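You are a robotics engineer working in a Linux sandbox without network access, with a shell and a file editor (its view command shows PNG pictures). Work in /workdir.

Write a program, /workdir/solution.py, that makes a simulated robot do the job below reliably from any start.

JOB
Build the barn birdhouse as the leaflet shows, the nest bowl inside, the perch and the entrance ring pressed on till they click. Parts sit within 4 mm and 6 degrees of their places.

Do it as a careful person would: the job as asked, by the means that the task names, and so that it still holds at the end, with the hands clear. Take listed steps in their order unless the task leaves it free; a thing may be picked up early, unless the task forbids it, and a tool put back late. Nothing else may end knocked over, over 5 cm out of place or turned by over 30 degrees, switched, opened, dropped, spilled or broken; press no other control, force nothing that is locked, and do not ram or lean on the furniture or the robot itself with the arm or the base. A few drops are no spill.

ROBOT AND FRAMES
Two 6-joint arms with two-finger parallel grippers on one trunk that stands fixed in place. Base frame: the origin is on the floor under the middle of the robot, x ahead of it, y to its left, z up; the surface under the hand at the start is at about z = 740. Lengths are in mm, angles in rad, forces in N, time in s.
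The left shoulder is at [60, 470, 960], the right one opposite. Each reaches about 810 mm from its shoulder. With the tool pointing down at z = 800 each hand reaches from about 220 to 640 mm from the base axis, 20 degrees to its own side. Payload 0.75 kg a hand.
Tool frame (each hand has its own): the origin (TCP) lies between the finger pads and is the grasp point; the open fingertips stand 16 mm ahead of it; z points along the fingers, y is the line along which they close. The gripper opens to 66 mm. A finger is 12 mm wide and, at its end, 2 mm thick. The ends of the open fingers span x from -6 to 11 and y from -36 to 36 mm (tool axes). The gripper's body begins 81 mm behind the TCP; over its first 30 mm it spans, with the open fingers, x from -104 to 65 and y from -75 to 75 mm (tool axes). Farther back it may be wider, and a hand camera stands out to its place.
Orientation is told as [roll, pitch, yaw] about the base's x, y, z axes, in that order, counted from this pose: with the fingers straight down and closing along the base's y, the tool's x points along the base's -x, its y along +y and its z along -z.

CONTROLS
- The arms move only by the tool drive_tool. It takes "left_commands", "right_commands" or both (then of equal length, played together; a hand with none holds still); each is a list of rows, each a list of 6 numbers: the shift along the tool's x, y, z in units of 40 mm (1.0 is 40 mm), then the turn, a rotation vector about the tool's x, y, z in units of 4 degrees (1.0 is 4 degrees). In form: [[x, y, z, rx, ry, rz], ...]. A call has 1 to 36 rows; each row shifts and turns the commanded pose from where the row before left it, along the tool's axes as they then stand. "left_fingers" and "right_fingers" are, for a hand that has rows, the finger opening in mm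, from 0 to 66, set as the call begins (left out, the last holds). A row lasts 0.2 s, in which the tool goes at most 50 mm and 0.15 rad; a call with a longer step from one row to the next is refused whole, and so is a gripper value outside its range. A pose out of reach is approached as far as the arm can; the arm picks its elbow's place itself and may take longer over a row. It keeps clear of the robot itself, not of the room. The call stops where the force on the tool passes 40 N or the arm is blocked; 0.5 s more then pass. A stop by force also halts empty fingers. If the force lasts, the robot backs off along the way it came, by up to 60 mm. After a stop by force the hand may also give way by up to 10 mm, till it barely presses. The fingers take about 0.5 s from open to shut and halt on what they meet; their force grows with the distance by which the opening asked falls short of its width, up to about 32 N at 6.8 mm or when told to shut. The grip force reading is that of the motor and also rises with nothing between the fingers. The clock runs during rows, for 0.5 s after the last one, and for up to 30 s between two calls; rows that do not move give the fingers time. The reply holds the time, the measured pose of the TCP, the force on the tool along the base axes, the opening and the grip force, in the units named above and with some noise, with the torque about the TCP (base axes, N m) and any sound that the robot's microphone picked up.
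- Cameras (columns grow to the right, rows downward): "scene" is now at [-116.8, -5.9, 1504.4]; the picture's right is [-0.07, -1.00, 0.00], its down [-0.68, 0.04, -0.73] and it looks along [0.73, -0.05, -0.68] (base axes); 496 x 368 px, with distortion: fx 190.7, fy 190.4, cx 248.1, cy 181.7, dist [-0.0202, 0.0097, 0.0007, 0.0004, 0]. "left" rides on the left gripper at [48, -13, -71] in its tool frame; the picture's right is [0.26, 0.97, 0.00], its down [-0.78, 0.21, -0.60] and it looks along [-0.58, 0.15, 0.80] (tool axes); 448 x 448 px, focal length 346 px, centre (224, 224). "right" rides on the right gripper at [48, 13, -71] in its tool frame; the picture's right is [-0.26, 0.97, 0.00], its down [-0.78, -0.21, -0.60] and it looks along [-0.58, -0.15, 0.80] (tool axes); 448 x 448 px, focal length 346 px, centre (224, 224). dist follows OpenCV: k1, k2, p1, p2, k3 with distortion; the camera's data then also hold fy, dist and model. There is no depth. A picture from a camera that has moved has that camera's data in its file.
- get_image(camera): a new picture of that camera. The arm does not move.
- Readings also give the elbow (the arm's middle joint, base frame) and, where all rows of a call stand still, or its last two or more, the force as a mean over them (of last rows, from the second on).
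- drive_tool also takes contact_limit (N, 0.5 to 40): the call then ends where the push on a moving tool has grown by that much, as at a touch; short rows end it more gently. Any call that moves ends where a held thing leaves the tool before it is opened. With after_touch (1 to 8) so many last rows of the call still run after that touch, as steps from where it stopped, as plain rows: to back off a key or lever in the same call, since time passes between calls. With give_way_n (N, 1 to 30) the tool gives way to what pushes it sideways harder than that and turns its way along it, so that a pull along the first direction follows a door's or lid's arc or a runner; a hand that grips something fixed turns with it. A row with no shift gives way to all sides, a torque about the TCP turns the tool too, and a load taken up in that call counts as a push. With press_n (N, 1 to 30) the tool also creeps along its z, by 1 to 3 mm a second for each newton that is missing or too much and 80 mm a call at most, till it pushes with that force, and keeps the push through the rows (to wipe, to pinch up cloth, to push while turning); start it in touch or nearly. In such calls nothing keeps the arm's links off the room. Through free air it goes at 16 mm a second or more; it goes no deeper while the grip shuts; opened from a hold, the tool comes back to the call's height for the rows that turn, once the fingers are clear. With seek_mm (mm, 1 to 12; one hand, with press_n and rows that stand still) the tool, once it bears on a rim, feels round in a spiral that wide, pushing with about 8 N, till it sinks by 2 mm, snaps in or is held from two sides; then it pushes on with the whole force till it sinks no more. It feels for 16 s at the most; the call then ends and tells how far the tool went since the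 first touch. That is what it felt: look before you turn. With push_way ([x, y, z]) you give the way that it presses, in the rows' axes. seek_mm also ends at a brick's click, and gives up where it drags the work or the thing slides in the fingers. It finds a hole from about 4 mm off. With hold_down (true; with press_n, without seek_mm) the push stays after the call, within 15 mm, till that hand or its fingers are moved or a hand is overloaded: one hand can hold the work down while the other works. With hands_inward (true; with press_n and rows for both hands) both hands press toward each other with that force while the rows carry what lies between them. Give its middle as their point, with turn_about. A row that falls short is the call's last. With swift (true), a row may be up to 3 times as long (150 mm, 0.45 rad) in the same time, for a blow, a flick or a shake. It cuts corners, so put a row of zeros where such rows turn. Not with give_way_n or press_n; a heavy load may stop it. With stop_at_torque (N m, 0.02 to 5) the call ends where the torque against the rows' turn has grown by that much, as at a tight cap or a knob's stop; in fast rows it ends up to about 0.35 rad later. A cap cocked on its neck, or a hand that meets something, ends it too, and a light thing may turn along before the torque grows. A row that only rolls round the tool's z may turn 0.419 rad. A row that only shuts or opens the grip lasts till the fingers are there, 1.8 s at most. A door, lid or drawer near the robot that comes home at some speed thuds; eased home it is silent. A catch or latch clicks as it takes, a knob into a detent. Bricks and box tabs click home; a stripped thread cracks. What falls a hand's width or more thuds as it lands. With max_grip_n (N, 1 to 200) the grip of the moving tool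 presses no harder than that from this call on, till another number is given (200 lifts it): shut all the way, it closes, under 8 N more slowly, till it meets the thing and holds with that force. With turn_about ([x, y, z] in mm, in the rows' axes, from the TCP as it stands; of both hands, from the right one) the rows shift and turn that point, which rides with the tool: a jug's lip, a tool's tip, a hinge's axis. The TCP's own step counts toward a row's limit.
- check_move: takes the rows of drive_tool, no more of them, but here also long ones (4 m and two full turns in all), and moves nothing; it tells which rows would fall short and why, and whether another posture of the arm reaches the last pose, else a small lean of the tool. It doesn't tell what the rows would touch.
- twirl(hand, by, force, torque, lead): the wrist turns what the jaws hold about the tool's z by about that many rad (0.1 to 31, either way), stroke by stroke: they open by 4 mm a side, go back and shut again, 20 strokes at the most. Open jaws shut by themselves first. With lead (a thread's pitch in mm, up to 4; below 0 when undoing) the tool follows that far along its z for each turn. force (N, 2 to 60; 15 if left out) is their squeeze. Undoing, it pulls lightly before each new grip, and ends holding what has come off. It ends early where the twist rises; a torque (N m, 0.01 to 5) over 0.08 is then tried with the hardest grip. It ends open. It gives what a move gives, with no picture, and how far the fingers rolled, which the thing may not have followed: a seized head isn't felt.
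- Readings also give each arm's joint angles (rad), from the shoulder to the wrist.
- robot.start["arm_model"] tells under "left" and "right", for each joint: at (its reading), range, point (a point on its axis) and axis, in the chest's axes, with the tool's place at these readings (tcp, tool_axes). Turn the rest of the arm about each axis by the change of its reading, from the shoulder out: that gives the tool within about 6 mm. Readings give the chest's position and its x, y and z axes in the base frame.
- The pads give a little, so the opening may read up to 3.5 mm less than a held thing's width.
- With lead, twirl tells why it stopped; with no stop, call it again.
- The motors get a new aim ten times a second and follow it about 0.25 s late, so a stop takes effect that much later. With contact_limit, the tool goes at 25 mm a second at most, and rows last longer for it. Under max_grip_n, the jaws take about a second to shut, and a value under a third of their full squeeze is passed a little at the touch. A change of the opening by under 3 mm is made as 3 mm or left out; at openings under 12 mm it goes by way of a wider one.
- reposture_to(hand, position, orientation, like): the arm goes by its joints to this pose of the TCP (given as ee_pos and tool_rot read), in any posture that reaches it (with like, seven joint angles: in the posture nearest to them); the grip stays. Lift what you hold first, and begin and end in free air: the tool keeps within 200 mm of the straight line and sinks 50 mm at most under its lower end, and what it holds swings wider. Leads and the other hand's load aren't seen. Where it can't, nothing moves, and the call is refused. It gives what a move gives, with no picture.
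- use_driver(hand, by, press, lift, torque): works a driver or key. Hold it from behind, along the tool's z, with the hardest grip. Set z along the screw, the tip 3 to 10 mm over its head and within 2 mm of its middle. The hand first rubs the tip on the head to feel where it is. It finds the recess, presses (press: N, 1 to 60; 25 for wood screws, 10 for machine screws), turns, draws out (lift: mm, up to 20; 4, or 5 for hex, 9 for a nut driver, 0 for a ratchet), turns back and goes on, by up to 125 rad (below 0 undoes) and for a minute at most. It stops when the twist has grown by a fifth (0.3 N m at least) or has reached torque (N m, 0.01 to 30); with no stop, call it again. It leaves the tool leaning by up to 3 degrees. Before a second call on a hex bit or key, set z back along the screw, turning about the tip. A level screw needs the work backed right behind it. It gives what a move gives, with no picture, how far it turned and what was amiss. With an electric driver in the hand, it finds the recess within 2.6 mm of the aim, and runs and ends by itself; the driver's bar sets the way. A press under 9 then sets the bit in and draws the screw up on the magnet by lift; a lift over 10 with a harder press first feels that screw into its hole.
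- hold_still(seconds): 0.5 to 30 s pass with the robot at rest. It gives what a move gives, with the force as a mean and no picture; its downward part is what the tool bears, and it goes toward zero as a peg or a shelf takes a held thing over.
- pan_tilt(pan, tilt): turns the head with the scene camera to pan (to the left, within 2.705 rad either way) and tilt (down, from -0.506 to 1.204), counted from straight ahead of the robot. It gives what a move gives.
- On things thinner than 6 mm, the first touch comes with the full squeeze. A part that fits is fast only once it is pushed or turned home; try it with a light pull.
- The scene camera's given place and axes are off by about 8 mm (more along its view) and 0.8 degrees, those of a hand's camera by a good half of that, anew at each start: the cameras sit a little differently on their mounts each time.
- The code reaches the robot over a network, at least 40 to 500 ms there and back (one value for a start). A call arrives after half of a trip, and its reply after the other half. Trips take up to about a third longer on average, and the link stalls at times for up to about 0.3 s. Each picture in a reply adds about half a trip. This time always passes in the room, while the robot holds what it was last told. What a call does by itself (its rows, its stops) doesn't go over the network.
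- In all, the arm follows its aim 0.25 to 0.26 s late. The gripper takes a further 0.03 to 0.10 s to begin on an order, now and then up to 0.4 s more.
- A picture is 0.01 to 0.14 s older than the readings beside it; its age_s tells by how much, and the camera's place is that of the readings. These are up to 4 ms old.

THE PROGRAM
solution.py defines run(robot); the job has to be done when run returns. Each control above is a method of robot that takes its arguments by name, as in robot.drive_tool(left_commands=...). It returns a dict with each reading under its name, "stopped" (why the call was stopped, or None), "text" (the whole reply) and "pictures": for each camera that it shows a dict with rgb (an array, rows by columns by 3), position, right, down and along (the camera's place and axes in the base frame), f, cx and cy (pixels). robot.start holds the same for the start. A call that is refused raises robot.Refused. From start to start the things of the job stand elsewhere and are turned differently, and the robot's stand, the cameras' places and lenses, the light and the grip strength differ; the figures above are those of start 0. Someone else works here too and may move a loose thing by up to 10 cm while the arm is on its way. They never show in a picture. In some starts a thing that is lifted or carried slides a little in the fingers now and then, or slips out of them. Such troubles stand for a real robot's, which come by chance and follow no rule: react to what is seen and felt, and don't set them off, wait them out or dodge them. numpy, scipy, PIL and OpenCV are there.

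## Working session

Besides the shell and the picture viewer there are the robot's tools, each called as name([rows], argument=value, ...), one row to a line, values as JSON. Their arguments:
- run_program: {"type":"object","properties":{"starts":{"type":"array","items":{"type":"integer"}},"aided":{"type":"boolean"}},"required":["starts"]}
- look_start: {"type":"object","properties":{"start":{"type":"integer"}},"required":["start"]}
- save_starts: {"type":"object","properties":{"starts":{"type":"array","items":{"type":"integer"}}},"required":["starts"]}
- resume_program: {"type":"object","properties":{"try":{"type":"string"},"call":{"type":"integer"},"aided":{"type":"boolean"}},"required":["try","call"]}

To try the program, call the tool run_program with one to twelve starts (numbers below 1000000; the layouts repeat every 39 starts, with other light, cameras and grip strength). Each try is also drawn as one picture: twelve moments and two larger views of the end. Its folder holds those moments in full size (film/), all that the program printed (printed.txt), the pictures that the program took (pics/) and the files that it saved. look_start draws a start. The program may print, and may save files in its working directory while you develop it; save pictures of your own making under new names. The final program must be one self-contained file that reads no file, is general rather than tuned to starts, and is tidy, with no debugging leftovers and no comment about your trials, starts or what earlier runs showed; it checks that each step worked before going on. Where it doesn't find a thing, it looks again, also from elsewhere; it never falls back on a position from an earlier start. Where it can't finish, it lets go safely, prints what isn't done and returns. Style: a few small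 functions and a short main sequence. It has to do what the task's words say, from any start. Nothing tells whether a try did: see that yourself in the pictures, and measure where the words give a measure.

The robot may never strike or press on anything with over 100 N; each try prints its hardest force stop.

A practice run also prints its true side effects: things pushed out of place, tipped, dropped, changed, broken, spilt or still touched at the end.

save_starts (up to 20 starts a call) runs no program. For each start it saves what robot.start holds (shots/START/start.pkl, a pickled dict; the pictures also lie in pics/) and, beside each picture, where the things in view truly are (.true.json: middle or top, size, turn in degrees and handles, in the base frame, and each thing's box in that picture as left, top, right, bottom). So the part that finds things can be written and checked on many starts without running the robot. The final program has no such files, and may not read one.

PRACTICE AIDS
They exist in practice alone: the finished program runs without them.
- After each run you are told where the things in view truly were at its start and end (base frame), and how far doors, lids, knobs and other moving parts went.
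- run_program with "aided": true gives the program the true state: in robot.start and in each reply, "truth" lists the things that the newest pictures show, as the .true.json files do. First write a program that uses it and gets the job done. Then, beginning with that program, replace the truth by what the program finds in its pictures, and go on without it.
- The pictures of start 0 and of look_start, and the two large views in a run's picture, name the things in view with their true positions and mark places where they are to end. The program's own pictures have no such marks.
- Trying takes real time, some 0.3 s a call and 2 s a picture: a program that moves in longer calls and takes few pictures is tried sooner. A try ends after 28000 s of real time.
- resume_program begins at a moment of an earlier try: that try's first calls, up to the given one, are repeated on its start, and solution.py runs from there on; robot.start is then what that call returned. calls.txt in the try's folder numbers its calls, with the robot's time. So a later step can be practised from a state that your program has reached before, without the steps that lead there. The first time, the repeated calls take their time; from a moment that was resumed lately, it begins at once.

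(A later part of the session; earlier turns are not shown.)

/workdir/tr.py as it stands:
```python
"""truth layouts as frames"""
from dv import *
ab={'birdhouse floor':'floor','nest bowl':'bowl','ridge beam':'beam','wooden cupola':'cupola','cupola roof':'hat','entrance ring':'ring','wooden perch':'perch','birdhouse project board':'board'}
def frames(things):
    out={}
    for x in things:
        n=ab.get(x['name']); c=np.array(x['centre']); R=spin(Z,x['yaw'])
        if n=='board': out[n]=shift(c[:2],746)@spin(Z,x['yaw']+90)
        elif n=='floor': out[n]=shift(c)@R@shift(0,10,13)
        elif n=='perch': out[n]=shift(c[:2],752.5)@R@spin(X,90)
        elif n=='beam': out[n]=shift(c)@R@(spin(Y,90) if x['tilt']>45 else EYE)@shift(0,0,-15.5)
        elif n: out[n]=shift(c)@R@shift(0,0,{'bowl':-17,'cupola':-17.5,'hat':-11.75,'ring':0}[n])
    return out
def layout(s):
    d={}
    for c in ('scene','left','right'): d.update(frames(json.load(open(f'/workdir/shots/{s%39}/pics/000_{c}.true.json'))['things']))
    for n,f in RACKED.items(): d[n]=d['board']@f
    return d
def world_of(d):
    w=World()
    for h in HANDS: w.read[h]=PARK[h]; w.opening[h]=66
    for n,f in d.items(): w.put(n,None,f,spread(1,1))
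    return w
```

```bash
cd /workdir && cat src/s9*.py src/sb*.py; cat devrun.py solution.py build.py ed.py ev.sh lg.sh
```

```text
# ---------------------------------------------------------------- finding the parts

SMALL = ("beam", "bowl", "hat", "ring", "cupola", "perch")
SWEEPS = [(-60, -290), (-60, 290), (-80, 150), (-80, -100), (110, -90), (110, 60), (90, 330), (-150, 380),
          (-150, -380), (60, -380), (170, 250)]


class Scout:
    """Moves the hand cameras about to calibrate the arms and to find things."""

    def __init__(self, robot):
        self.robot, self.world = robot, World()
        self.arms = {hand: Arm(robot, self.world, hand) for hand in HANDS}
        self.eyes = Eyes(robot, self.world)

    def post(self, hand, point, distance, wish, unlike=(), ignore=()):
        """Turns a hand's camera on a point. False where the arm can't get a view."""
        for joints in itertools.islice(vantages(self.world, hand, point, distance, wish, unlike, ignore), 3):
            with contextlib.suppress(Trouble):
                self.arms[hand].travel(joints, OPEN)
                return True
        return False

    def watch(self, hand, *view, **options):
        if self.post(hand, *view, **options):
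            self.eyes.take(hand)
            return True
        return False

    def nearer(self, point):
        """The hand on a point's side, or else the empty one; the other arm is parked."""
        hand = min(HANDS, key=lambda hand: (bool(self.arms[hand].load), norm(point - SHOULDER[hand])))
        self.arms[OTHER[hand]].park()
        return hand

    def overview(self, names):
        """Finds large things with the head's camera."""
        for arm in self.arms.values():
            arm.park()
        for pan, tilt in ((0, .9), (-.25, .8), (.25, 1)):
            self.robot.pan_tilt(pan=pan, tilt=tilt)
            self.eyes.take("scene")
            if all(self.eyes.spot(name) for name in names):
                return
        raise Trouble(f"the {' or the '.join(names)} is not in sight")

    def calibrate(self, hand):
        """Views the floor from unlike postures, which tells the arm's errors."""
        used = []
        self.arms[OTHER[hand]].park()
        for distance in (300, 250, 280, 230, 250):
            if self.watch(hand, self.world.pose("floor")[:3, 3], distance, -Z * .4, used):
                used.append(self.world.joints(hand))
                if self.eyes.measure("floor", far=False) or self.eyes.spot("floor"):
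                    self.eyes.measure_all([name for name in self.world.known() if name != "floor"])
                    for name in self.missing(SMALL) * (len(used) > 2):
                        self.eyes.spot(name)

    def missing(self, names):
        return [name for name in names if name not in self.world.parent]

    def sweep(self, names, first=()):
        """Looks over the board place by place, and then closer at what was glimpsed, till these things are found."""
        places = [*first, *carry(self.world.pose("board"), level(SWEEPS, 15))]
        glimpsed = []
        for point in places:
            if self.missing(names) and self.watch(self.nearer(point), point, 290, -Z, ignore=SHAPES):
                self.eyes.measure_all(self.world.known())
                for name in self.missing(names):
                    if not self.eyes.spot(name):
                        glimpsed += [(name, place) for place in self.eyes.glimpses(name)]
        for k, (name, point) in enumerate(glimpsed[:12]):
            again = any(norm(point - other) < 30 for _, other in glimpsed[:k])
            wish = -Z + unit(point - SHOULDER[HANDS[int(point[1] < 0)]]) * again
            if self.missing([name]) and self.watch(self.nearer(point), point, 190, wish):
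                self.eyes.spot(name)

    def regard(self, hand, name):
        """Measures a part that the other hand holds. True if it is seen."""
        frame = self.world.pose(name) @ shift(SHAPES[name].boxes[0].mean(0))
        for wish in (frame[:3, 1], -frame[:3, 1], -Z):
            if self.watch(hand, frame[:3, 3], 220, wish, ignore=[name]):
                self.world.slacken(name, 2)
                if self.eyes.measure(name):
                    return True
        return False

    def inspect(self, name, parent, frame):
        """Looks for a thing at a given seat, from one side after another. True if it is there."""
        point = carry(self.world.pose(parent) @ frame, SHAPES[name].boxes[0].mean(0))
        for wish in (X - Z, Y - Z, -Y - Z):
            self.world.put(name, parent, frame, spread(1.5, 1.5))
            if self.watch(self.nearer(point), point, 230, wish * .6, ignore=[name]) and self.eyes.measure(name):
                return True
        self.world.forget(name)
        return False

    def orient(self, name):
        """Tells which way round the perch or the hat lies, by the dark of its socket or slot."""
        world, eyes = self.world, self.eyes
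        frame = world.pose(name)
        for side in (1, -1, 0):
            wish = -Z if name == "hat" else frame[:3, 2] * side - Z * .6
            if self.watch(self.nearer(frame[:3, 3]), frame[:3, 3], 150, wish * 2, ignore=[name]) and eyes.measure(name):
                toward = unit(world.pose(eyes.eye, name)[:3, 3])[2]
                if name == "hat":
                    marks, flip = [level(np.outer([-5, 5], way), 23.5) for way in np.eye(2)], spin(Z, 90)
                else:
                    marks, flip = [level(circle(radius), np.sign(toward) * 18) for radius in (1.2, 4.3)], spin(X, 180)
                seen = [eyes.picture.project(carry(world.pose(name, eyes.eye), points)) for points in marks]
                inner, outer = [np.median(sample(eyes.picture.tint, pixels[None])[..., 0]) for pixels in seen]
                log('orient', name, toward, inner, outer)
                if abs(toward) > .45:
                    right = inner < outer if name == "hat" else (inner < outer - .15) == (toward < 0)
                    return eyes.rest(name, world.pose(name) @ (EYE if right else flip), 1, 2)
        raise Trouble(f"it can't be seen which way the {name} lies")

    def survey(self):
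        self.overview(["board", "floor"])
        for name, frame in RACKED.items():
            self.world.put(name, "board", frame, spread(.8, 1))
        for hand in HANDS:
            self.calibrate(hand)
        self.sweep(SMALL)
        self.home = self.world.pose("board")


def run(robot):
    builder = Builder(robot)
    try:
        builder.survey()
        for name in PARTS:
            builder.mount(name)
        builder.return_board()
        undone = builder.review()
    except (Trouble, robot.Refused) as trouble:
        print("Stopped:", trouble)
        undone = [name for name in PARTS if name not in builder.places]
    builder.retire()
    print("Not in place: " + ", ".join(undone) if undone else "The birdhouse is built.")
"""dev wrapper: logging, overlays, checkpoints"""
import sys,os,pickle,time,copy,traceback
sys.path.insert(0,'/workdir')
import bird, cv2; cv2.setNumThreads(1)
from bird import *
del run
np.set_printoptions(precision=2,suppress=True,linewidth=190)
class Proxy:
    def __init__(s,robot,n=0): s._r=robot; s.n=n; s.start=robot.start; s.Refused=robot.Refused; s.t=0; s.last=None
    def __getattr__(s,k):
        f=getattr(s._r,k)
        def call(**kw):
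            s.n+=1; r=f(**kw); s.t=r.get('time',s.t); s.last=r
            if r.get('stopped') or r.get('heard') or 'out of reach' in r.get('text',''): log('  !!',k,r.get('stopped'),r.get('heard'),r['text'][:260].replace('\n',' | '))
            if k!='get_image':
                h='left' if 'left_commands' in kw or kw.get('hand')=='left' else 'right'
                print(s.n,f'{s.t:.1f}',k,h,len(kw.get(h+'_commands',[])),np.round(r[h+'_ee_pos'],1),'F',np.round(r[h+'_ft_force'],0),'w',r[h+'_gripper_width'],'q',np.round(backward(h,read_pose(r,h)),3).tolist(),file=CALLF,flush=True)
            return r
        return call
P=[None]; SH=[0]
def log(*a):
    print(f'[{P[0].n} {P[0].t:.0f}s]',*a,file=LOGF,flush=True)
bird.log=log
def snap(world):
    w=copy.copy(world); w.state=world.state.copy(); w.cover=world.cover.astype(np.float64).copy()
    for k in ('parent','base','read','opening'): setattr(w,k,dict(getattr(world,k)))
    w.blocked=list(getattr(world,"blocked",[]))
    return w
_take=Eyes.take
def take(s,camera):
    _take(s,camera); SH[0]=P[0].n
    s.rec=dict(n=P[0].n,data=P[0].last['pictures'][camera],camera=camera,cast=s.cast[camera].copy(),before=snap(s.world),fits=[],truth=P[0].last.get('truth'),mount=s.mount)
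    dump(s)
def dump(s):
    s.rec['after']=snap(s.world); pickle.dump(s.rec,open(f'look_{s.rec["n"]:04d}.pkl','wb'))
Eyes.take=take
_measure=Eyes.measure
def measure(s,name,*a,**k):
    s.last=None; p0=s.world.pose(name,s.eye) if name in s.world.parent else None
    ok=_measure(s,name,*a,**k); f=s.last
    if f is not None:
        g=gap(p0,f.frame)
        log(f'    {s.eye[0]} {name}: {"ok" if ok else "NO"} q{f.quality:.2f} f{f.fill:.2f} n{f.count} s{f.surprise:.1f} d{g[0]:.1f}/{g[1]:.1f}'+(f' x{-s.scale}' if s.scale else ''))
        s.rec['fits'].append((name,f.frame,ok,f.quality)); dump(s)
    return ok
Eyes.measure=measure
_spot=Eyes.spot
def spot(s,name,*a,**k):
    t=time.time(); ok=_spot(s,name,*a,**k)
    if ok:
        F=s.world.pose(name); log(f'    {s.eye[0]} spot {name}: {F[:3,3].round(0)} yaw {np.degrees(np.arctan2(F[1,0],F[0,0])):.0f} ({time.time()-t:.1f}s)')
        s.rec['fits'].append((name,s.world.pose(name,s.eye),ok,0)); dump(s)
    return ok
Eyes.spot=spot
def checkpoint(b,tag=''):
    r=b.robot; b.robot=b.eyes.robot=None
    for a in b.arms.values(): a.robot=None
    pickle.dump(b,open(f'ck_{r.n:04d}.pkl','wb')); attach(b,r); log('== checkpoint',tag)
def attach(b,r):
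    b.robot=b.eyes.robot=r
    for a in b.arms.values(): a.robot=r
def begin(robot,n=0):
    global LOGF,CALLF
    CALLF=open('moves.txt','w'); LOGF=open('log.txt','w'); P[0]=Proxy(robot,n); return P[0]
def resume(robot,folder,n):
    r=begin(robot,n); b=pickle.load(open(f'/workdir/runs/{folder}/ck_{n:04d}.pkl','rb')); attach(b,r)
    for a in b.arms.values():
        if not hasattr(a,'sag'): a.sag=a.lags.mean(0); a.drag=DRAG; a.unladen=a.sag
    if not hasattr(b.world,"blocked"): b.world.blocked=[]
    if not hasattr(b,'places'): b.places={'floor':EYE,**{n:b.world.base[n] for n in b.world.known() if b.world.parent[n]=='floor'}}
    return b

def whole(robot,folder=None,n=0,upto=None,before=None):
    if folder: b=resume(robot,folder,n)
    else: b=Builder(begin(robot))
    try:
        if before: before(b)
        if not folder: b.survey(); checkpoint(b,'survey')
        for name in PARTS:
            if name in b.places and (name not in PINCHES or name in b.snapped): continue
            b.mount(name); checkpoint(b,name)
            if name==upto: print('UPTO',name); return
        b.return_board()
        print('ALL DONE',b.review())
    except Exception as e: log(traceback.format_exc()); print('FAILED',repr(e))
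    try: b.retire()
    except Exception as e: log(traceback.format_exc()); print('RETIRE FAILED',repr(e))
import sys; sys.path.insert(0,'/workdir')
from devrun import *
def run(robot):
    whole(robot)
import glob
src=''.join(open(f).read().rstrip('\n')+'\n\n' for f in sorted(glob.glob('/workdir/src/s*.py'))).rstrip('\n')+'\n'
open('/workdir/bird.py','w').write(src)
def sub(f,a,b,n=1):
    f=f if '.' in f else __import__('glob').glob(f'/workdir/src/{f}*.py')[0]
    s=open(f).read(); assert s.count(a)>=1,(f,a); assert n==0 or s.count(a)==1,(f,'many',a); open(f,'w').write(s.replace(a,b))
#!/bin/bash
# ev.sh run from to: events only
X='\] \+[lrs] \|settle\|sight\|hover\|slide\|in hand\|checkpoint\|^ \|^Trace' ./lg.sh $1 ${2:-0} ${3:-9999} | cut -c1-${C:-120}
#!/bin/bash
# lg.sh run from to : log without rack measurements
awk -v a=${2:-0} -v b=${3:-99999} '{ if (match($0,/^\[[0-9]+/)) n=substr($0,2,RLENGTH-1)+0; if (n>=a && n<=b) print }' /workdir/runs/$1/log.txt | cut -c1-${W:-200} | grep -v "${X:-zzzz}" | sed -e 's/  */ /g'
```

```bash
cd /workdir && cat src/sa*.py
```

```text
# ---------------------------------------------------------------- handling the parts

class Lost(Trouble):
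    """A part is not where it was thought to be."""

    def __init__(self, name):
        super().__init__(f"the {name} is not where it was")
        self.name = name


class Handler(Scout):
    """Picks parts up, carries them and puts them down."""

    def __init__(self, robot):
        super().__init__(robot)
        self.places, self.snapped, self.oriented = {}, set(), set()

    def behold(self, hand, name, scale=1):
        self.eyes.take(hand)
        self.world.slacken(name, scale)
        return self.eyes.measure(name)

    def pick(self, name, move):
        world, hand, arm, part = self.world, move.hand, self.arms[move.hand], PARTS[name]

        def tool(back):
            return world.pose(name) @ move.grasp @ shift(0, 0, -back)
        self.arms[OTHER[hand]].park()
        arm.travel(backward(hand, tool(BACK_OFF)), part.opening)
        for back in (26, 17) if name == "floor" else (20, 0):
            if not self.behold(hand, name, .7):
                raise Lost(name)
            arm.glide(tool(back), 7)
        arm.settle(tool(back), 1)
        if back:
            arm.glide(tool(0), 4)
            log('      entered', to_twist(inv(tool(0)) @ arm.tool()) * [1, 1, 1, 57, 57, 57])
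        if (inv(tool(0)) @ arm.tool())[2, 3] < -3.5 or gap(tool(0), arm.tool())[0] > 6:
            world.blocked.append(tool(0))
            self.let_go(hand, name)
            raise Trouble(f"the way to the {name} is blocked")
        width = arm.grip(0)
        log('gripped', name, width, to_twist(inv(tool(0)) @ arm.tool()) * [1, 1, 1, 57, 57, 57])
        if abs(width - part.width + 1) > 5:
            self.let_go(hand, name)
            raise Trouble(f"the fingers missed the {name}")
        out = (world.pose("floor") @ part.mouth)[:3, 2] if world.parent[name] == "floor" else Z
        self.move, self.source = move, world.pose(name, "board")
        world.put(name, hand, inv(move.grasp), spread(.8, .8))
        arm.load, arm.unladen = name, arm.sag
        arm.glide(shift(out * part.lift) @ arm.tool(), 5, free=False)
        self.check_hold(hand, name, 2)
        log('in hand', name, world.opening[hand], to_twist(shift(-PAD) @ world.pose(name, hand) @ move.grasp @ shift(PAD)) * [1, 1, 1, 57, 57, 57])

    def check_hold(self, hand, name, scale=1):
        if self.world.opening[hand] < 3 or not self.behold(hand, name, scale):
            raise Lost(name)

    def let_go(self, hand, name):
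        arm = self.arms[hand]
        arm.sag, arm.load = arm.unladen if arm.load else arm.sag, None
        arm.grip(PARTS[name].opening)
        arm.glide(arm.tool() @ shift(0, 0, -BACK_OFF), 7)

    def set_down(self, hand, name, frame):
        world, arm = self.world, self.arms[hand]

        def tool(height):
            return shift(0, 0, height) @ frame @ inv(world.pose(name, hand))
        arm.travel(backward(hand, tool(PARTS[name].lift)))
        self.check_hold(hand, name)
        arm.glide(tool(7), 7)
        arm.settle(tool(7), 2)
        arm.glide(tool(-5), 2, free=False)
        log('set down', to_twist(inv(frame) @ world.pose(name)) * [1, 1, 1, 57, 57, 57])
        reached = world.pose(name)
        yaw = np.degrees(to_twist(reached @ inv(frame))[5])
        self.eyes.rest(name, shift(reached[:2, 3], frame[2, 3]) @ spin(Z, yaw) @ pose(frame[:3, :3]), 2.5, 2.5)
        self.let_go(hand, name)
        if not self.behold(hand, name):
            raise Lost(name)

    def shift_aside(self, name, site):
        move, frame = relay(self.world, name, site)
        log('relay', name, move.hand, move.ease, frame[:3, 3])
        self.pick(name, move)
        self.set_down(move.hand, name, frame)

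    def drag(self, racks, way):
        """Slides the board over the table by one of these empty racks."""
        world = self.world
        hand, grasp = handle(world, racks, way)
        arm = self.arms[hand]

        def tool(back):
            return world.pose("board") @ grasp @ shift(0, 0, -back)
        self.arms[OTHER[hand]].park()
        arm.travel(backward(hand, tool(BACK_OFF)), RACK_OPENING)
        self.eyes.take(hand)
        self.eyes.measure_all(world.known())
        arm.glide(tool(0), 7)
        arm.settle(tool(0), 1.5)
        if abs(arm.grip(0) - 24) < 4:
            point = carry(arm.tool(), PAD)
            with contextlib.suppress(Trouble):
                arm.haul(way)
            self.follow_board(point, (carry(arm.tool(), PAD) - point) * [1, 1, 0])
        arm.grip(RACK_OPENING)
        arm.glide(arm.tool() @ shift(0, 0, -BACK_OFF), 7)
        self.locate_board(hand)

    def follow_board(self, point, moved):
        """Notes that a point of the board has moved; pulled off its middle, the board turns as well."""
        board = self.world.pose("board")
        lever = (point - board[:3, 3]) * [1, 1, 0]
        yaw = np.degrees(np.cross(lever, moved)[2] / (lever @ lever + 230 ** 2))
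        log('board moved', moved, yaw)
        move = adjoint(inv(board) @ shift(point))
        cover = move @ spread((3, 3, .2), (.1, .1, 2)) @ move.T
        self.world.put("board", None, shift(moved) @ about(point, spin(Z, yaw)) @ board, cover)

    def locate_board(self, hand):
        """Measures the board anew by the house and by what else stands on it."""
        point = self.world.pose("floor")[:3, 3]
        for slant in (1, .3, 2):
            wish = unit(unit((point - SHOULDER[hand]) * [1, 1, 0]) * slant - Z)
            if self.watch(hand, point, 280, wish, ignore=SHAPES) and self.eyes.measure("floor"):
                self.eyes.measure_all(self.world.known())
                return log('board', to_twist(self.world.pose('board')) * [1, 1, 1, 57, 57, 57])
        raise Trouble("the floor is not to be seen")

    def clinch(self, name, hands):
        """Squeezes the perch or the ring home, with one finger behind the gable. True at its snap."""
        hand, grasp = pinching(self.world, name, hands)
        arm, opening, clear = self.arms[hand], PINCHES[name][2], (148 - grasp[2, 3]) / -grasp[2, 2]

        def tool(back):
            return self.world.pose("floor") @ grasp @ shift(0, 0, -back)
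        if len(hands) > 1:
            self.arms[OTHER[hand]].park()
        arm.travel(backward(hand, tool(clear)), opening)
        if not self.behold(hand, "floor") | self.eyes.measure("front gable"):
            raise Lost("floor")
        with contextlib.suppress(Trouble):
            arm.glide(tool(0), 7)
            arm.settle(tool(0), 1)
            if gap(tool(0), arm.tool())[0] < 4:
                arm.grip(0)
        log('clinch', hand, grasp[:3, 2], self.world.opening[hand], arm.heard, arm.reply[hand + '_gripper_force'], to_twist(inv(tool(0)) @ arm.tool()) * [1, 1, 1, 57, 57, 57])
        if "snap" in arm.heard or "click" in arm.heard:
            self.snapped.add(name)
        else:
            self.world.blocked.append(tool(0))
        arm.grip(opening)
        arm.glide(tool(clear), 8)
        self.world.slacken("floor", 2)
        return name in self.snapped


PECKS = [(0, 0), (0, 0), (0, .6), (0, -.6), (.6, 0), (-.6, 0), (0, 1.2), (0, -1.2)]


class Fitting:
    """Brings a held part to its place. Motions are told in the mouth's frame, from where the part begins to enter."""

    def __init__(self, builder, name):
        self.builder, self.world, self.name, self.part = builder, builder.world, name, PARTS[name]
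        self.hand, self.place = builder.move.hand, self.part.place @ builder.move.turn
        self.arm, self.cameras, self.hosts = builder.arms[self.hand], [self.hand], HOSTS.get(name, ["floor"])
        self.tip = inv(self.place) @ self.part.mouth @ shift(0, 0, -self.part.depth)
        self.hold = self.world.pose(name, self.hand) @ self.tip
        self.weights = np.r_[1, 1, .3, np.maximum(self.part.half[::-1] * .5, 12), max(self.part.half.max() * .8, 12)]

    def mouth(self):
        """The mouth's pose, as the parts that form it really stand."""
        frames = [self.world.pose(host) @ inv(self.builder.places[host]) for host in self.hosts]
        if len(frames) == 1:
            return frames[0] @ self.part.mouth
        ends = [carry(frame, self.part.mouth[:3, 3] + Y * y) for frame, y in zip(frames, (54, -54))]
        return pose((self.world.pose("floor") @ self.part.mouth)[:3, :3], np.mean(ends, 0))

    def tool(self, motion):
        return self.mouth() @ motion @ inv(self.hold)

    def reached(self):
        return inv(self.mouth()) @ self.world.pose(self.name) @ self.tip

    def sunk(self):
        """How deep the part is in, at its highest corner."""
        return -carry(self.reached(), level(rect(*self.part.half * 1.6), 0))[:, 2].max()

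    def report(self, tag):
        log(tag, to_twist(self.reached()) * [1, 1, 1, 57, 57, 57], round(self.sunk(), 1))

    def sight(self):
        """Measures the part and the house with the cameras that are on them."""
        world, eyes, seen = self.world, self.builder.eyes, set()
        bearing = list(dict.fromkeys(["floor", *self.hosts]))
        others = [name for name in self.builder.places if name not in [*bearing, self.name, "bowl"]]
        for name in [*bearing, *others, self.name]:
            world.slacken(name, .6 if name == "floor" else 1)
        for hand in self.cameras:
            eyes.take(hand)
            seen |= {name for name in bearing if eyes.measure(name, far=name not in seen)}
            eyes.measure_all(others)
            seen |= {name for name in [self.name] if eyes.measure(name, far=name not in seen)}
        self.report('sight')
        if self.name not in seen:
            raise Lost(self.name)
        if not seen & set(bearing):
            raise Lost("floor")

    def hover(self, motion, within):
        self.hold = self.world.pose(self.name, self.hand) @ self.tip
        self.arm.glide(self.tool(shift(0, 0, 4) @ motion), 4)
        self.arm.settle(self.tool(motion), within, self.hold, self.weights)
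        self.report('hover')

    def slide(self, motions, short=False):
        tools = np.array([self.tool(motion) for motion in motions])
        self.arm.follow(self.arm.supple(tools, self.hold, self.weights) if short else backward(self.hand, tools), free=False)
        self.report('slide')
        self.sight()

    def approach(self):
        other, point = OTHER[self.hand], carry(self.mouth(), (0, 0, 14))
        aside = np.sign(self.part.mouth[1, 3]) * (self.name in GABLES)
        self.arm.travel(backward(self.hand, self.tool(shift(0, aside * 14, 24))))
        wish = unit(unit((point - SHOULDER[other]) * [1, 1, 0]) - Z * .5) * .6
        if "panel" in self.name:
            wish = wish * .6 - self.mouth()[:3, 2] * .7
        if self.name not in ("bowl", *PINCHES) and self.builder.post(other, point, 200, wish, ignore=[self.name]):
            self.cameras.insert(0, other)
        self.sight()
        self.hover(shift(0, aside * 2, 6), 1.6)

    def circling(self, radius, z):
        """A rubbing motion. On the roof it keeps across the ridge, as the gables would tilt along it."""
        angles, twist = np.linspace(0, 4 * np.pi, 20), radius / max(self.part.half.max(), 25)
        sizes = np.minimum(angles / np.pi, 1) * np.minimum(4 - angles / np.pi, 1)
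        return [shift(radius * size * np.cos(angle), radius * size * np.sin(angle) * (self.name not in ROOF), z)
                @ spin(Z, np.degrees(twist * size * np.sin(angle * 1.5)) * .7) for angle, size in zip(angles, sizes)]

    def hook(self):
        """Hangs the ring on its collar by its top, lets it centre itself there, and swings it on."""
        stations = np.array([(2, 1, 8), (2, -2.5, 8), (-1.5, -3, 8), (-1.2, -4, 2), (-.5, -5.5, 1)])
        rows = np.vstack([np.linspace(first, second, 4, False) for first, second in zip(stations, stations[1:])])
        motions = [shift(0, lift, z) @ about((0, 17, 0), spin(X, -tilt)) for lift, z, tilt in rows]
        self.hover(motions[0], .8)
        self.slide(motions[1:])

    def enter(self):
        """Gets the part's end into its mouth: by straight tries a little apart, and by feeling round for it."""
        for attempt, aim in enumerate(PECKS):
            self.sight()
            if self.name == "ring":
                self.hook()
            else:
                self.hover(shift(aim, 1.8), .5)
                self.slide([shift(aim, z) for z in np.linspace(1, -3.5, 6)], short=True)
            for radius in (1.3, 2.3)[:max(0, attempt // 3 if self.name in ROOF else attempt + 1)]:
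                if self.sunk() < 1.4:
                    self.slide(self.circling(radius, -3.5))
            if self.sunk() >= 1.4:
                return
            self.arm.glide(self.tool(shift(0, 0, 6)), 3)
        raise Trouble(f"the {self.name} does not go in")

    def seat(self):
        """Slides the part home, or as far as it goes before its snap."""
        depth = self.part.depth - 2 * (self.name in PINCHES)
        for radius, beyond in ((0, 1), (1, 2), (1.8, 4), (2.5, 6)):
            if self.sunk() > depth - 1.6 - .8 * (self.name in ROOF):
                return
            zs = np.linspace(-max(self.sunk(), 3), -depth - beyond, 8)
            self.slide([shift(0, 0, z) for z in zs] + (self.circling(radius, zs[-1]) if radius else []))
        if self.sunk() < depth / 2:
            raise Trouble(f"the {self.name} sticks")

    def straighten(self):
        """Draws a leaning roof back over the floor's middle by the part that sits on it."""
        for gain in (1, 1.5, 2):
            lean = (self.world.pose(self.name, "floor") - self.place)[1, 3]
            log('lean', round(lean, 1), [round((self.world.pose(g, 'floor') @ shift(0, 0, 125))[1, 3], 1) for g in GABLES])
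            if abs(lean) < 1.5:
                return
            self.slide([shift(0, -lean * gain * share, -self.part.depth) for share in (.3, .6, 1)])

    def release(self):
        offset = to_twist(inv(self.place) @ self.world.pose(self.name, "floor"))
        self.world.put(self.name, "floor", self.place, spread(1.5, 1.5), offset * .7)
        self.builder.places[self.name] = self.place
        self.builder.let_go(self.hand, self.name)
        self.sight()


class Builder(Handler):
    """Works through the leaflet, taking up each part from the state that it is in."""

    def site(self):
        """Where the floor is, or is to go: near enough for both arms, the path toward the right one."""
        if "floor" in self.places:
            return self.world.pose("floor")
        board = self.world.pose("board")
        return shift(carry(board, (-98, 12 - board[1, 3], 0))[:2], BOARD + 26)

    def in_the_way(self, name):
        world, site = self.world, self.site()
        plot = inv([site @ shift(0, -10, 0)]), np.array([[80, 90, 100]])
        near = distances(carry(world.pose(name), HULLS[name]), plot, False).min()
        return near < 12 or near < 60 and mounting(world, name, site).ease < 2

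    def misplaced(self, name):
        if name == "floor" or name in self.snapped:
            return False
        part, frame = PARTS[name], self.world.pose(name, "floor")
        middle = shift(SHAPES[name].boxes[0].mean(0))
        mm, degrees = min([gap(frame @ like @ middle, part.place @ middle) for like in part.alike], key=lambda miss: miss[1])
        if len(part.alike) > 4:
            degrees = np.degrees(np.arccos(np.clip(frame[:3, 2] @ part.place[:3, 2], -1, 1)))
        log('off', name, round(mm, 1), round(degrees, 1))
        return (mm > 4.7 or degrees > 8) if name in PINCHES else (mm > 3.2 or degrees > 5)

    def at_the_brink(self, name):
        return carry(self.world.pose(name, "board"), HULLS[name])[:, 0].min() < -168

    def clear_of(self, hinders):
        """Moves one loose part that hinders aside. True if none does."""
        for name in SMALL:
            if name in self.world.parent and name not in self.places and hinders(name):
                self.shift_aside(name, self.site())
                return False
        return True

    def empty_racks(self, side):
        return [name for name in RACKED if name in self.places and RACKED[name][1, 3] * side > 0]

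    def drawn(self, side):
        """How far one side of the board has come from where it was."""
        return carry(self.world.pose("board"), Y * side * 220) - carry(self.home, Y * side * 220)

    def fetch(self, name):
        move = mounting(self.world, name, self.site())
        side = np.sign(RACKED[name][1, 3]) if name in RACKED else 0
        log('plan', name, move.hand, round(move.ease, 1), 'z', move.grasp[:3, 2])
        if move.ease < 1.5 and self.empty_racks(side) and norm(self.drawn(side)) < 70:
            if self.clear_of(self.at_the_brink):
                self.drag(self.empty_racks(side), -X * (50 if move.ease < -10 else 28))
        elif move.ease > 1:
            if name != "floor" or self.clear_of(self.in_the_way):
                self.pick(name, move)
        elif name in LOOSE:
            if name != "floor" or self.clear_of(self.in_the_way):
                self.shift_aside(name, self.site())
        else:
            raise Trouble(f"the {name} is out of reach")

    def return_board(self):
        """Pushes the board back if it was drawn far."""
        for _ in range(4):
            side = max((1, -1), key=lambda side: norm(self.drawn(side)))
            if norm(self.drawn(side)) < 36:
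                return
            self.drag(self.empty_racks(side), -self.drawn(side) * [1, 1, 0])
        raise Trouble("the board is not back in its place")

    def fit(self, name):
        if name == "floor":
            self.set_down(self.move.hand, name, self.site())
            self.places[name] = EYE
            return
        fitting = self.f = Fitting(self, name)
        fitting.approach()
        try:
            fitting.enter()
            fitting.seat()
            if name == "ring" and not any(self.clinch(name, [OTHER[fitting.hand]]) for _ in range(2)):
                raise Trouble("the ring did not click")
        except Trouble:
            fitting.arm.glide(fitting.tool(shift(0, 0, 24)), 4)
            raise
        if name in ROOF:
            fitting.straighten()
        fitting.release()

    def advance(self, name):
        """Takes the next step with a part. True once it is in place."""
        world = self.world
        if name not in world.parent:
            raise Lost(name)
        elif world.parent[name] in HANDS:
            self.fit(name)
        elif name not in self.places:
            if name in ("perch", "hat") and name not in self.oriented:
                self.orient(name)
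                self.oriented.add(name)
            self.fetch(name)
        elif self.misplaced(name):
            del self.places[name]
        elif name in PINCHES and name not in self.snapped:
            if not self.clinch(name, HANDS):
                raise Trouble(f"the {name} did not click")
            world.put(name, "floor", self.places[name], spread(1, 1))
        else:
            return True
        return False

    def refind(self, name):
        """Looks for a lost part: in the fingers, where it last was, and then all over the board."""
        world = self.world
        for hand, arm in self.arms.items():
            if arm.load == name:
                if world.opening[hand] > 3 and self.regard(OTHER[hand], name):
                    return
                self.let_go(hand, name)
        if name == "floor":
            self.overview([name])
            return self.locate_board(self.nearer(world.pose(name)[:3, 3]))
        last = [world.pose(name)[:3, 3]] if name in world.parent else []
        world.forget(name)
        self.oriented.discard(name)
        place = self.places.pop(name, PARTS[name].place)
        if last and norm(last[0] - (self.site() @ place)[:3, 3]) < 40 and self.inspect(name, "floor", place):
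            self.places[name] = place
        elif name in LOOSE:
            self.sweep([name], [np.r_[point[:2], BOARD + 15] for point in last])
        else:
            self.inspect(name, "board", RACKED[name])

    def mount(self, name):
        troubles = 0
        for _ in range(20):
            try:
                if self.advance(name):
                    return
            except Trouble as trouble:
                print(f"{name}: {trouble}")
                log('TROUBLE', trouble)
                troubles += 1
                if troubles > 3:
                    raise
                if isinstance(trouble, Lost):
                    self.refind(trouble.name)
        raise Trouble(f"the {name} does not get to its place")

    def review(self):
        """Looks the house over from both sides. Gives the parts that are not in place."""
        seen = {"floor", "bowl"}
        for hand in HANDS:
            self.arms[OTHER[hand]].park()
            point = carry(self.world.pose("floor"), (0, 0, 110))
            if self.watch(hand, point, 260, unit(point - SHOULDER[hand]), ignore=self.places):
                for name in self.places:
                    self.world.slacken(name)
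                seen |= {name for name in self.places if name != "bowl" and self.eyes.measure(name, far=name not in seen)}
        log('review', seen)
        return [name for name in PARTS if name not in self.places or self.misplaced(name)]

    def retire(self):
        """Puts back what a hand still holds, and takes both hands away."""
        for hand, arm in self.arms.items():
            if arm.load:
                name = arm.load
                with contextlib.suppress(Trouble, self.robot.Refused):
                    arm.glide(shift(0, 0, 30) @ arm.tool())
                    self.set_down(hand, name, self.world.pose("board") @ self.source)
        for arm in self.arms.values():
            with contextlib.suppress(Trouble, self.robot.Refused):
                if arm.load:
                    self.let_go(arm.hand, arm.load)
                arm.park()
```

```bash
cd /workdir && cat plan39.py dv.py lk.py; nproc; free -g | head -2
```

```text
from tr import *
def desc(m):
    G=m.grasp; return f"{m.ease:.0f}{m.hand[0]}"
def st(F): return f"({F[0,3]:.0f},{F[1,3]:.0f},{np.degrees(np.arctan2(F[1,0],F[0,0])):.0f})"
for s in map(int,sys.argv[1:]):
  t0=time.time(); d=layout(s); w=world_of(d); b=d['board']; site=shift(b[0,3]-98,12,772); o=[]
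  try:
    for n in SMALL:
        if n not in d: continue
        fut=foreseen(w,n,site); near=distances(carry(d[n],HULLS[n]),(inv(np.array([site@shift(0,-10,0)])),np.array([[80,90,100.]])),False).min()
        if near<12 or near<60 and mounting(fut,n,site).ease<2:
            m,F=relay(w,n,site); w.put(n,None,F,0); o.append(f"[{n} {near:.0f} {desc(m)} {st(F)}]")
    for n in PARTS:
        if n not in d: w.put(n,None,site@PARTS[n].place,0); continue
        for k in range(4):
            m=mounting(w,n,site)
            if m.ease>1: break
            if n in RACKED: break
            m,F=relay(w,n,site); w.put(n,None,F,0); o.append(f"[{n} {desc(m)} {st(F)}]")
        if m.ease<5: o.append(f"{n[:5]} {desc(m)}"+('!!!' if m.ease<=1 else ''))
        w.put(n,None,site@PARTS[n].place,0)
  except Trouble as e: o.append('!!!'+str(e))
  print(s,' '.join(o),f'{time.time()-t0:.0f}s',flush=True)
"""dev views"""
import sys,os,pickle,json,time,glob
sys.path.insert(0,'/workdir')
import build
from bird import *
np.set_printoptions(precision=2,suppress=True,linewidth=190)
def draw(pic,items,k=2,crop=None,back=None,rot=True,col=(255,255,0),step=1):
    im=cv2.resize(pic.rgb[...,::-1],None,fx=k,fy=k,interpolation=cv2.INTER_CUBIC); back=pic.render(items,back)
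    for sh,M in items:
        o=Outline(pic,sh,M,back,most=9999)
        for u in o.pixels[::step]: cv2.circle(im,tuple(np.int32(((u+.5)*k-.5)*16)),int(6*min(k,2)),col,-1,shift=4)
    if crop is not None: im=im[int(crop[1]*k):int(crop[3]*k),int(crop[0]*k):int(crop[2]*k)]
    return np.ascontiguousarray(im[::-1,::-1]) if rot else im
def montage(ims,cols,out='/workdir/v/a.png'):
    h=max(i.shape[0] for i in ims);w=max(i.shape[1] for i in ims); o=np.zeros((-(-len(ims)//cols)*h,cols*w,3),np.uint8)
    for k,i in enumerate(ims): o[k//cols*h:k//cols*h+i.shape[0],k%cols*w:k%cols*w+i.shape[1]]=i
    cv2.imwrite(out,o)
def label(im,s): cv2.putText(im,str(s),(4,14),0,.45,(0,0,0),3); cv2.putText(im,str(s),(4,14),0,.45,(255,255,255),1); return im
"""lk.py run n[@name or @x0,y0,x1,y1] ... : overlays"""
from dv import *
def load(run,n):
    f=glob.glob(f'/workdir/runs/{run}/look_{int(n):04d}.pkl')[0]; r=pickle.load(open(f,'rb'))
    e=Eyes.__new__(Eyes); e.picture=Picture(r['data'],r['cast']); e.eye=r['camera']+' eye'; e.world=r['after']; e.cast={r['camera']:r['cast']}; r['eyes']=e
    return r
def show(r,k=1,name=None,crop=None,plain=False,which='after',size=440):
    e=r['eyes']; e.world=w=r[which]; pic=e.picture
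    if name:
        M=[f[1] for f in r['fits'] if f[0]==name]; M=M[-1] if M else w.pose(name,e.eye)
        u=pic.project(carry(M,HULLS[name])).clip(0,448); c=(u.min(0)+u.max(0))/2; h=min(224,max((u.max(0)-u.min(0)).max()/2+10,20)); c=c.clip(h,448-h); crop=(*(c-h),*(c+h))
    if crop is not None: k=size/max(crop[2]-crop[0],crop[3]-crop[1])
    im=cv2.resize(pic.rgb[...,::-1],None,fx=k,fy=k,interpolation=cv2.INTER_CUBIC)
    fits={f[0]:f for f in r['fits']}
    for n in [] if plain else w.known():
        if n=='board': continue
        M=fits[n][1] if n in fits else w.pose(n,e.eye); col=(255,255,0) if n in fits and fits[n][2] else (255,0,255) if n in fits else (255,128,0)
        for u in Outline(pic,SHAPES[n],M,e.backdrop(n),most=9999).pixels: cv2.circle(im,tuple(np.int32(((u+.5)*k-.5)*16)),int(5*min(k,2.5)),col,-1,shift=4)
    if crop is not None: im=im[int(crop[1]*k):int(crop[3]*k),int(crop[0]*k):int(crop[2]*k)]
    return label(np.ascontiguousarray(im if r['camera']=='scene' else im[::-1,::-1]),f"{r['n']} {r['camera']}")
if __name__=='__main__':
    run=sys.argv[1]; ims=[]; cols=3
    for a in sys.argv[2:]:
        if '_start' in a: run=a; continue
        if a.startswith('c='): cols=int(a[2:]); continue
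        plain=a.endswith('!'); a=a.rstrip('!'); n,_,c=a.partition('@'); r=load(run,n)
        ims.append(show(r,plain=plain,name=c.replace('_',' ') if c and ',' not in c else None,crop=[float(v) for v in c.split(',')] if ',' in c else None))
    montage(ims,min(cols,len(ims)))
2
               total        used        free      shared  buff/cache   available
Mem:               3           0           3           0           0           3
```

```bash
cd /workdir && for s in 51 53 59; do echo == $s; ./ev.sh 029_start$s 0 200 | grep -v spot | head -24; done
```

```text
== 51
[58 205s] plan floor left -16.2 z [ 0. 0.17 -0.98]
[58 205s] relay bowl left 11.1041198347833 [392.5 257.61 745.23]
[67 228s] gripped bowl 51.8 [-0.25 -0.82 0.06 0.09 0.15 0.14]
[74 240s] set down [-0.47 -0.69 0.85 0.04 0.01 0.09]
[77 244s] plan floor left -16.2 z [ 0. 0.17 -0.98]
[77 244s] relay hat right 11.263663716507255 [ 375.96 -142.55 746.44]
[87 263s] gripped hat 25.1 [ 0.74 0.34 0.73 -0.41 -0.08 0.34]
[94 278s] set down [ 0.16 1.89 0.55 0.71 -0.14 -0.75]
[97 282s] plan floor left -16.2 z [ 0. 0.17 -0.98]
[97 282s] relay floor right 8.69533993400791 [394.61 7.69 772.14]
[106 296s] entered [ 0.07 -1.3 -3.34 0.48 -0.16 0.11]
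[107 297s] gripped floor 26.9 [-0.82 -0.49 -2.12 0.31 -0.16 0.11]
[110 303s] !! drive_tool stopped in row 6 (right hand): the arm was blocked; the commanded pose is now the measured one 
[118 338s] set down [-1.06 -0.86 -0.52 -0.4 0.01 -0.22]
[119 338s] !! drive_tool stopped in row 2 (right hand): the force on the tool passed its limit at 40 N (the readings are
[119 338s] TROUBLE the right arm was stopped
[119 338s] plan floor left 10.6 z [-0. -0.5 -0.87]
[130 364s] entered [-0.3 1.91 -2.76 -0.52 0.2 0.26]
[131 365s] gripped floor 27.0 [ 1.84 -0.07 -0.73 -0.22 0.21 -0.24]
[139 389s] set down [-0.2 -1.61 -0.24 -0.04 0.02 -0.15]
[142 393s] plan bowl left 10.3 z [ 0.32 0.12 -0.94]
[150 409s] gripped bowl 51.8 [-0.28 -0.54 -0.55 -0.07 -0.06 -0.2 ]
[166 434s] off bowl 2.2 0.1
[166 434s] plan far wall left 10.7 z [ 0.64 -0. -0.77]
== 53
[60 211s] plan floor right -16.5 z [-0.17 0. -0.98]
[60 211s] relay floor right 3.9924572752753273 [395.7 10.44 771.48]
[69 239s] entered [ 0.55 -1.81 -3.59 0.11 0.19 -0.02]
[71 242s] TROUBLE the way to the floor is blocked
[71 242s] plan floor right -16.5 z [-0.17 0. -0.98]
[71 242s] relay floor right 2.35688811489219 [415.67 10.58 771.38]
[81 264s] entered [-0.62 0.71 -2.15 0.04 0.02 0.28]
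[82 266s] gripped floor 27.0 [-1.11 0.14 -1.57 0.26 0.01 0.28]
[85 271s] !! drive_tool stopped in row 7 (right hand): the force on the tool passed its limit at 40 N (the readings are 
[86 274s] !! drive_tool stopped in row 11 (right hand): the arm was blocked; the commanded pose is now the measured one 
[87 279s] !! drive_tool stopped in row 21 (right hand): the force on the tool passed its limit at 40 N (the readings are
[87 279s] TROUBLE the right arm is held up
[87 279s] Traceback (most recent call last):
OverflowError: cannot convert float infinity to integer

[94 289s] set down [-2.1 -0.92 0.21 -0.35 0.53 0.14]
== 59
[40 148s] plan floor left 6.4 z [ 0.57 0. -0.82]
[48 166s] entered [ 1.05 2.09 -2.15 -0.25 -0.01 0.19]
[49 167s] gripped floor 26.9 [-0.45 1.01 -0.97 -0.17 -0.12 0.47]
[52 173s] !! drive_tool stopped in row 8 (left hand): the arm was blocked; the commanded pose is now the measured one No
[53 176s] !! drive_tool stopped in row 10 (left hand): the force on the tool passed its limit at 40 N (the readings are 
[54 181s] !! drive_tool stopped in row 16 (left hand): the force on the tool passed its limit at 40 N (the readings are 
[54 181s] TROUBLE the left arm is held up
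[55 183s] !! drive_tool stopped in row 6 (left hand): the force on the tool passed its limit at 40 N (the readings are f
[56 186s] !! drive_tool stopped in row 10 (left hand): the force on the tool passed its limit at 40 N (the readings are 
[57 190s] !! drive_tool stopped in row 16 (left hand): the arm was blocked; the commanded pose is now the measured one N
[57 190s] TROUBLE the left arm is held up
[58 193s] !! drive_tool stopped in row 9 (left hand): the force on the tool passed its limit at 40 N (the readings are f
[66 224s] set down [-0.97 0.77 -1.04 0.02 0.15 -0.16]
[69 228s] plan bowl right 10.5 z [-0.38 0.32 -0.87]
[79 252s] gripped bowl 51.0 [ 0.23 0.12 0.68 -0.15 -0.05 0.04]
[101 291s] off bowl 1.4 0.1
[101 291s] plan far wall left 10.7 z [ 0.64 -0. -0.77]
[112 316s] gripped far wall 7.0 [ 0.58 0.35 0.25 -0.42 0.4 0.11]
[140 358s] off far wall 0.5 0.3
[140 358s] plan near wall left 10.7 z [ 0.64 -0. -0.77]
[143 367s] TROUBLE the near wall is not where it was
[150 388s] TROUBLE the near wall is not where it was
[157 408s] TROUBLE the near wall is not where it was
[164 428s] TROUBLE the near wall is not where it was
```

```bash
cd /workdir && cat tr.py; for s in 51 59; do echo == $s; done; sed -n '/^10[6-9] /p;/^11[0-9] /p' runs/029_start51/moves.txt | cut -c1-170; sed -n '/^4[8-9] /p;/^5[0-9] /p' runs/029_start59/moves.txt | cut -c1-170; echo; for s in 39 40 42 44 48 57 67 71 75; do n=$(grep -m1 'gripped floor' runs/029_start$s/log.txt | sed 's/^\[\([0-9]*\).*/\1/'); echo "s$s"; awk -v n=$n '$1>=n && $1<=n+4' runs/029_start$s/moves.txt | cut -c1-150; done
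```

```text
"""truth layouts as frames"""
from dv import *
ab={'birdhouse floor':'floor','nest bowl':'bowl','ridge beam':'beam','wooden cupola':'cupola','cupola roof':'hat','entrance ring':'ring','wooden perch':'perch','birdhouse project board':'board'}
def frames(things):
    out={}
    for x in things:
        n=ab.get(x['name']); c=np.array(x['centre']); R=spin(Z,x['yaw'])
        if n=='board': out[n]=shift(c[:2],746)@spin(Z,x['yaw']+90)
        elif n=='floor': out[n]=shift(c)@R@shift(0,10,13)
        elif n=='perch': out[n]=shift(c[:2],752.5)@R@spin(X,90)
        elif n=='beam': out[n]=shift(c)@R@(spin(Y,90) if x['tilt']>45 else EYE)@shift(0,0,-15.5)
        elif n: out[n]=shift(c)@R@shift(0,0,{'bowl':-17,'cupola':-17.5,'hat':-11.75,'ring':0}[n])
    return out
def layout(s):
    d={}
    for c in ('scene','left','right'): d.update(frames(json.load(open(f'/workdir/shots/{s%39}/pics/000_{c}.true.json'))['things']))
    for n,f in RACKED.items(): d[n]=d['board']@f
    return d
def world_of(d):
    w=World()
    for h in HANDS: w.read[h]=PARK[h]; w.opening[h]=66
    for n,f in d.items(): w.put(n,None,f,spread(1,1))
    return w
== 51
== 59
106 296.0 drive_tool right 6 [498.5 -56.3 777.3] F [-10.  -8.   4.] w 39.8 q [0.588, 1.184, 0.836, 0.648, 0.99, -1.586]
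107 297.4 drive_tool right 4 [497.4 -55.1 776.8] F [-3. -1.  1.] w 26.9 q [0.591, 1.187, 0.833, 0.648, 0.992, -1.583]
108 300.2 drive_tool right 10 [490.7 -58.8 796. ] F [  0.  -0. -10.] w 26.9 q [0.594, 1.152, 0.825, 0.608, 1.066, -1.513]
110 302.8 drive_tool right 36 [489.7 -61.3 795.1] F [-3. -3. -2.] w 26.9 q [0.594, 1.146, 0.836, 0.599, 1.064, -1.497]
111 311.1 drive_tool right 36 [468.3 -37.1 846.3] F [-6. -6. -6.] w 26.9 q [0.726, 1.026, 0.829, 0.304, 1.08, -0.852]
112 318.9 drive_tool right 36 [434.6 -12.4 842.9] F [-3. -5. -5.] w 26.9 q [0.914, 1.03, 0.808, -0.097, 1.105, 0.059]
113 326.7 drive_tool right 36 [407.2  23.3 867.6] F [-3. -4. -4.] w 26.9 q [1.101, 1.032, 0.79, -0.497, 1.126, 0.972]
114 332.1 drive_tool right 24 [391.1  43.8 825.7] F [ 0.  0. -1.] w 26.9 q [1.181, 1.11, 0.842, -0.709, 1.023, 1.445]
116 334.1 drive_tool right 6 [392.6  43.3 786.6] F [ -5. -12.  -1.] w 26.9 q [1.179, 1.183, 0.836, -0.738, 0.975, 1.491]
117 335.7 drive_tool right 5 [391.5  44.9 790.7] F [-0. -0. -2.] w 26.9 q [1.18, 1.182, 0.821, -0.723, 0.992, 1.483]
118 337.7 drive_tool right 7 [392.9  44.5 783.6] F [-6. -7.  6.] w 26.9 q [1.178, 1.192, 0.828, -0.734, 0.972, 1.493]
119 338.5 drive_tool right 4 [394.   44.1 784.2] F [-0.  2.  0.] w 33.3 q [1.177, 1.191, 0.829, -0.739, 0.971, 1.496]
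48 165.7 drive_tool left 6 [522.3  17.9 783.6] F [-10.   9.   4.] w 39.8 q [-0.631, 1.247, 0.707, -0.643, 0.882, 1.246]
49 167.1 drive_tool left 4 [521.2  16.  783.5] F [ 3. -2.  1.] w 26.9 q [-0.634, 1.248, 0.704, -0.645, 0.882, 1.249]
50 169.9 drive_tool left 11 [513.3  21.1 788.2] F [ 11.  -7. -12.] w 26.9 q [-0.636, 1.234, 0.701, -0.603, 0.943, 1.187]
52 172.9 drive_tool left 36 [503.4  26.3 817.2] F [ 3. -2. -3.] w 26.9 q [-0.637, 1.23, 0.588, -0.535, 1.149, 1.037]
53 176.4 drive_tool left 36 [493.9  32.2 805.2] F [-4.  2. -3.] w 26.9 q [-0.637, 1.231, 0.621, -0.536, 1.162, 1.028]
54 180.7 drive_tool left 36 [478.2  39.  810.1] F [-14.  10.  -3.] w 26.9 q [-0.645, 1.221, 0.615, -0.511, 1.255, 0.949]
55 182.7 drive_tool left 36 [477.6  39.1 809.3] F [-13.  10.  -3.] w 26.9 q [-0.643, 1.221, 0.621, -0.522, 1.253, 0.961]
56 185.8 drive_tool left 36 [477.1  38.6 809.5] F [-0.  2.  0.] w 26.9 q [-0.643, 1.216, 0.631, -0.526, 1.244, 0.967]
57 189.8 drive_tool left 36 [472.4  39.7 811.9] F [-10.   7.  -3.] w 26.9 q [-0.646, 1.191, 0.673, -0.533, 1.23, 0.975]
58 192.8 drive_tool left 36 [455.3  41.3 813.8] F [-3.  2. -3.] w 26.9 q [-0.675, 1.192, 0.647, -0.471, 1.315, 0.82]
59 200.8 drive_tool left 36 [515.   69.5 840.8] F [ 10. -10.  -8.] w 26.9 q [-0.795, 1.085, 0.728, 0.248, 1.119, 0.053]

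s39
72 210.0 drive_tool right 4 [454.4 -63.3 777.3] F [3. 5. 2.] w 26.8 q [0.964, 1.054, 1.084, -0.639, 0.885, -1.555]
73 212.9 drive_tool right 11 [450.2 -69.5 800.6] F [  2.   0. -10.] w 26.8 q [0.963, 1.006, 1.083, -0.595, 0.959, -1.624]
75 222.0 drive_tool right 36 [327.7  14.1 911.7] F [-4. -5. -3.] w 26.8 q [0.954, 0.704, 1.225, 0.414, 0.874, 0.69]
76 227.6 drive_tool right 25 [388.5   9.  816.2] F [-1. -1. -1.] w 26.8 q [0.865, 0.922, 1.188, 0.504, 0.681, 2.113]
s40
44 150.9 drive_tool right 4 [397.  -83.1 778.9] F [3. 4. 3.] w 26.9 q [0.911, 0.927, 1.238, -0.189, 0.889, -2.132]
45 153.8 drive_tool right 11 [393.2 -87.1 807.1] F [ -1.  -2. -10.] w 26.9 q [0.912, 0.876, 1.224, -0.175, 0.983, -2.149]
47 162.8 drive_tool right 36 [363.7 -42.5 864.2] F [ 1.  1. -9.] w 26.9 q [0.971, 0.804, 1.142, -0.052, 1.071, 0.001]
48 170.6 drive_tool right 36 [328.9   7.9 881.8] F [ 0.  1. -8.] w 26.9 q [1.036, 0.802, 1.096, 0.073, 1.021, 2.375]
s42
83 262.6 drive_tool right 4 [385.1 -19.5 779.2] F [-5. -6. -2.] w 27.0 q [0.94, 1.138, 0.807, 0.016, 1.205, -2.328]
84 265.4 drive_tool right 10 [380.6 -24.1 803.7] F [ -1.  -1. -10.] w 27.0 q [0.944, 1.105, 0.785, 0.01, 1.296, -2.325]
86 274.6 drive_tool right 36 [392.  -27.1 824.1] F [ 0.  1. -8.] w 27.0 q [0.929, 1.103, 0.717, -0.003, 1.372, -0.805]
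87 282.7 drive_tool right 36 [402.5 -27.5 858.6] F [ 2.  4. -8.] w 27.0 q [0.916, 1.071, 0.661, -0.012, 1.435, 0.721]
s44
124 317.4 drive_tool left 4 [576.6  38.8 780.5] F [ 2. -3.  0.] w 27.1 q [-0.792, 1.313, 0.564, 0.453, 0.835, -0.955]
125 320.1 drive_tool left 11 [570.4  44.3 785.7] F [ 13. -13. -12.] w 27.1 q [-0.792, 1.304, 0.546, 0.421, 0.911, -0.903]
127 326.1 drive_tool left 25 [413.5  48.4 806.1] F [  6. -10.  -9.] w 27.1 q [-1.034, 0.931, 1.217, 0.636, 0.842, -1.469]
s48
89 242.8 drive_tool right 4 [ 398.9 -133.1  778.3] F [-5. -8.  1.] w 26.9 q [0.92, 0.952, 1.227, -0.375, 1.108, -1.067]
90 245.5 drive_tool right 10 [ 395.2 -137.4  808.3] F [-0. -1. -9.] w 26.9 q [0.919, 0.898, 1.217, -0.354, 1.198, -1.107]
92 251.1 drive_tool right 22 [394.8 -32.6 814.2] F [-6. -9. -2.] w 26.9 q [1.03, 0.966, 1.058, -0.374, 1.013, -1.908]
s57
93 304.5 drive_tool right 4 [ 402.5 -165.6  782.8] F [-0. -1.  5.] w 27.0 q [0.652, 0.925, 1.239, 0.187, 1.169, 0.593]
94 307.4 drive_tool right 10 [ 398.3 -170.7  811.8] F [ -0.  -2. -10.] w 27.0 q [0.652, 0.876, 1.225, 0.173, 1.266, 0.613]
96 316.6 drive_tool right 36 [321.8  -9.9 824.1] F [ 1.  1. -2.] w 27.0 q [0.994, 0.901, 1.116, 0.185, 1.04, 2.501]
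97 318.1 drive_tool right 3 [320.9  -8.6 819.5] F [ 1.  0. -1.] w 27.0 q [0.996, 0.91, 1.116, 0.186, 1.031, 2.502]
s67
92 240.4 drive_tool right 4 [451.3 -94.6 779.4] F [1. 0. 1.] w 27.0 q [0.714, 1.0, 1.093, 0.172, 0.934, 2.571]
93 243.1 drive_tool right 10 [444.1 -98.1 803.7] F [ -1.  -0. -10.] w 27.0 q [0.719, 0.96, 1.075, 0.158, 1.036, 2.595]
95 249.0 drive_tool right 22 [318.   -3.8 818. ] F [ 2.  3. -1.] w 27.0 q [1.017, 0.931, 1.078, 0.149, 1.061, 2.601]
s71
81 234.6 drive_tool right 4 [ 444.8 -117.5  777.2] F [2. 3. 0.] w 27.2 q [0.559, 0.948, 1.302, 0.691, 0.843, 1.467]
82 237.2 drive_tool right 10 [ 440.  -121.6  804. ] F [  4.   4. -10.] w 26.9 q [0.559, 0.89, 1.299, 0.634, 0.918, 1.545]
84 240.6 drive_tool right 12 [405.    1.3 811.1] F [-8. -9. -2.] w 26.9 q [0.836, 0.985, 1.058, 0.42, 0.828, 2.159]
s75
121 366.5 drive_tool right 4 [ 534.3 -280.6  777.9] F [1. 1. 0.] w 26.9 q [0.308, 0.946, 1.208, 0.229, 0.946, 1.607]
122 369.5 drive_tool right 11 [ 526.7 -282.7  806.6] F [ -1.  -0. -11.] w 26.9 q [0.308, 0.893, 1.198, 0.217, 1.047, 1.634]
124 377.5 drive_tool right 31 [369.2   3.6 815.7] F [ 1.  2. -1.] w 26.9 q [0.956, 1.006, 0.944, 0.118, 1.052, 2.439]
```

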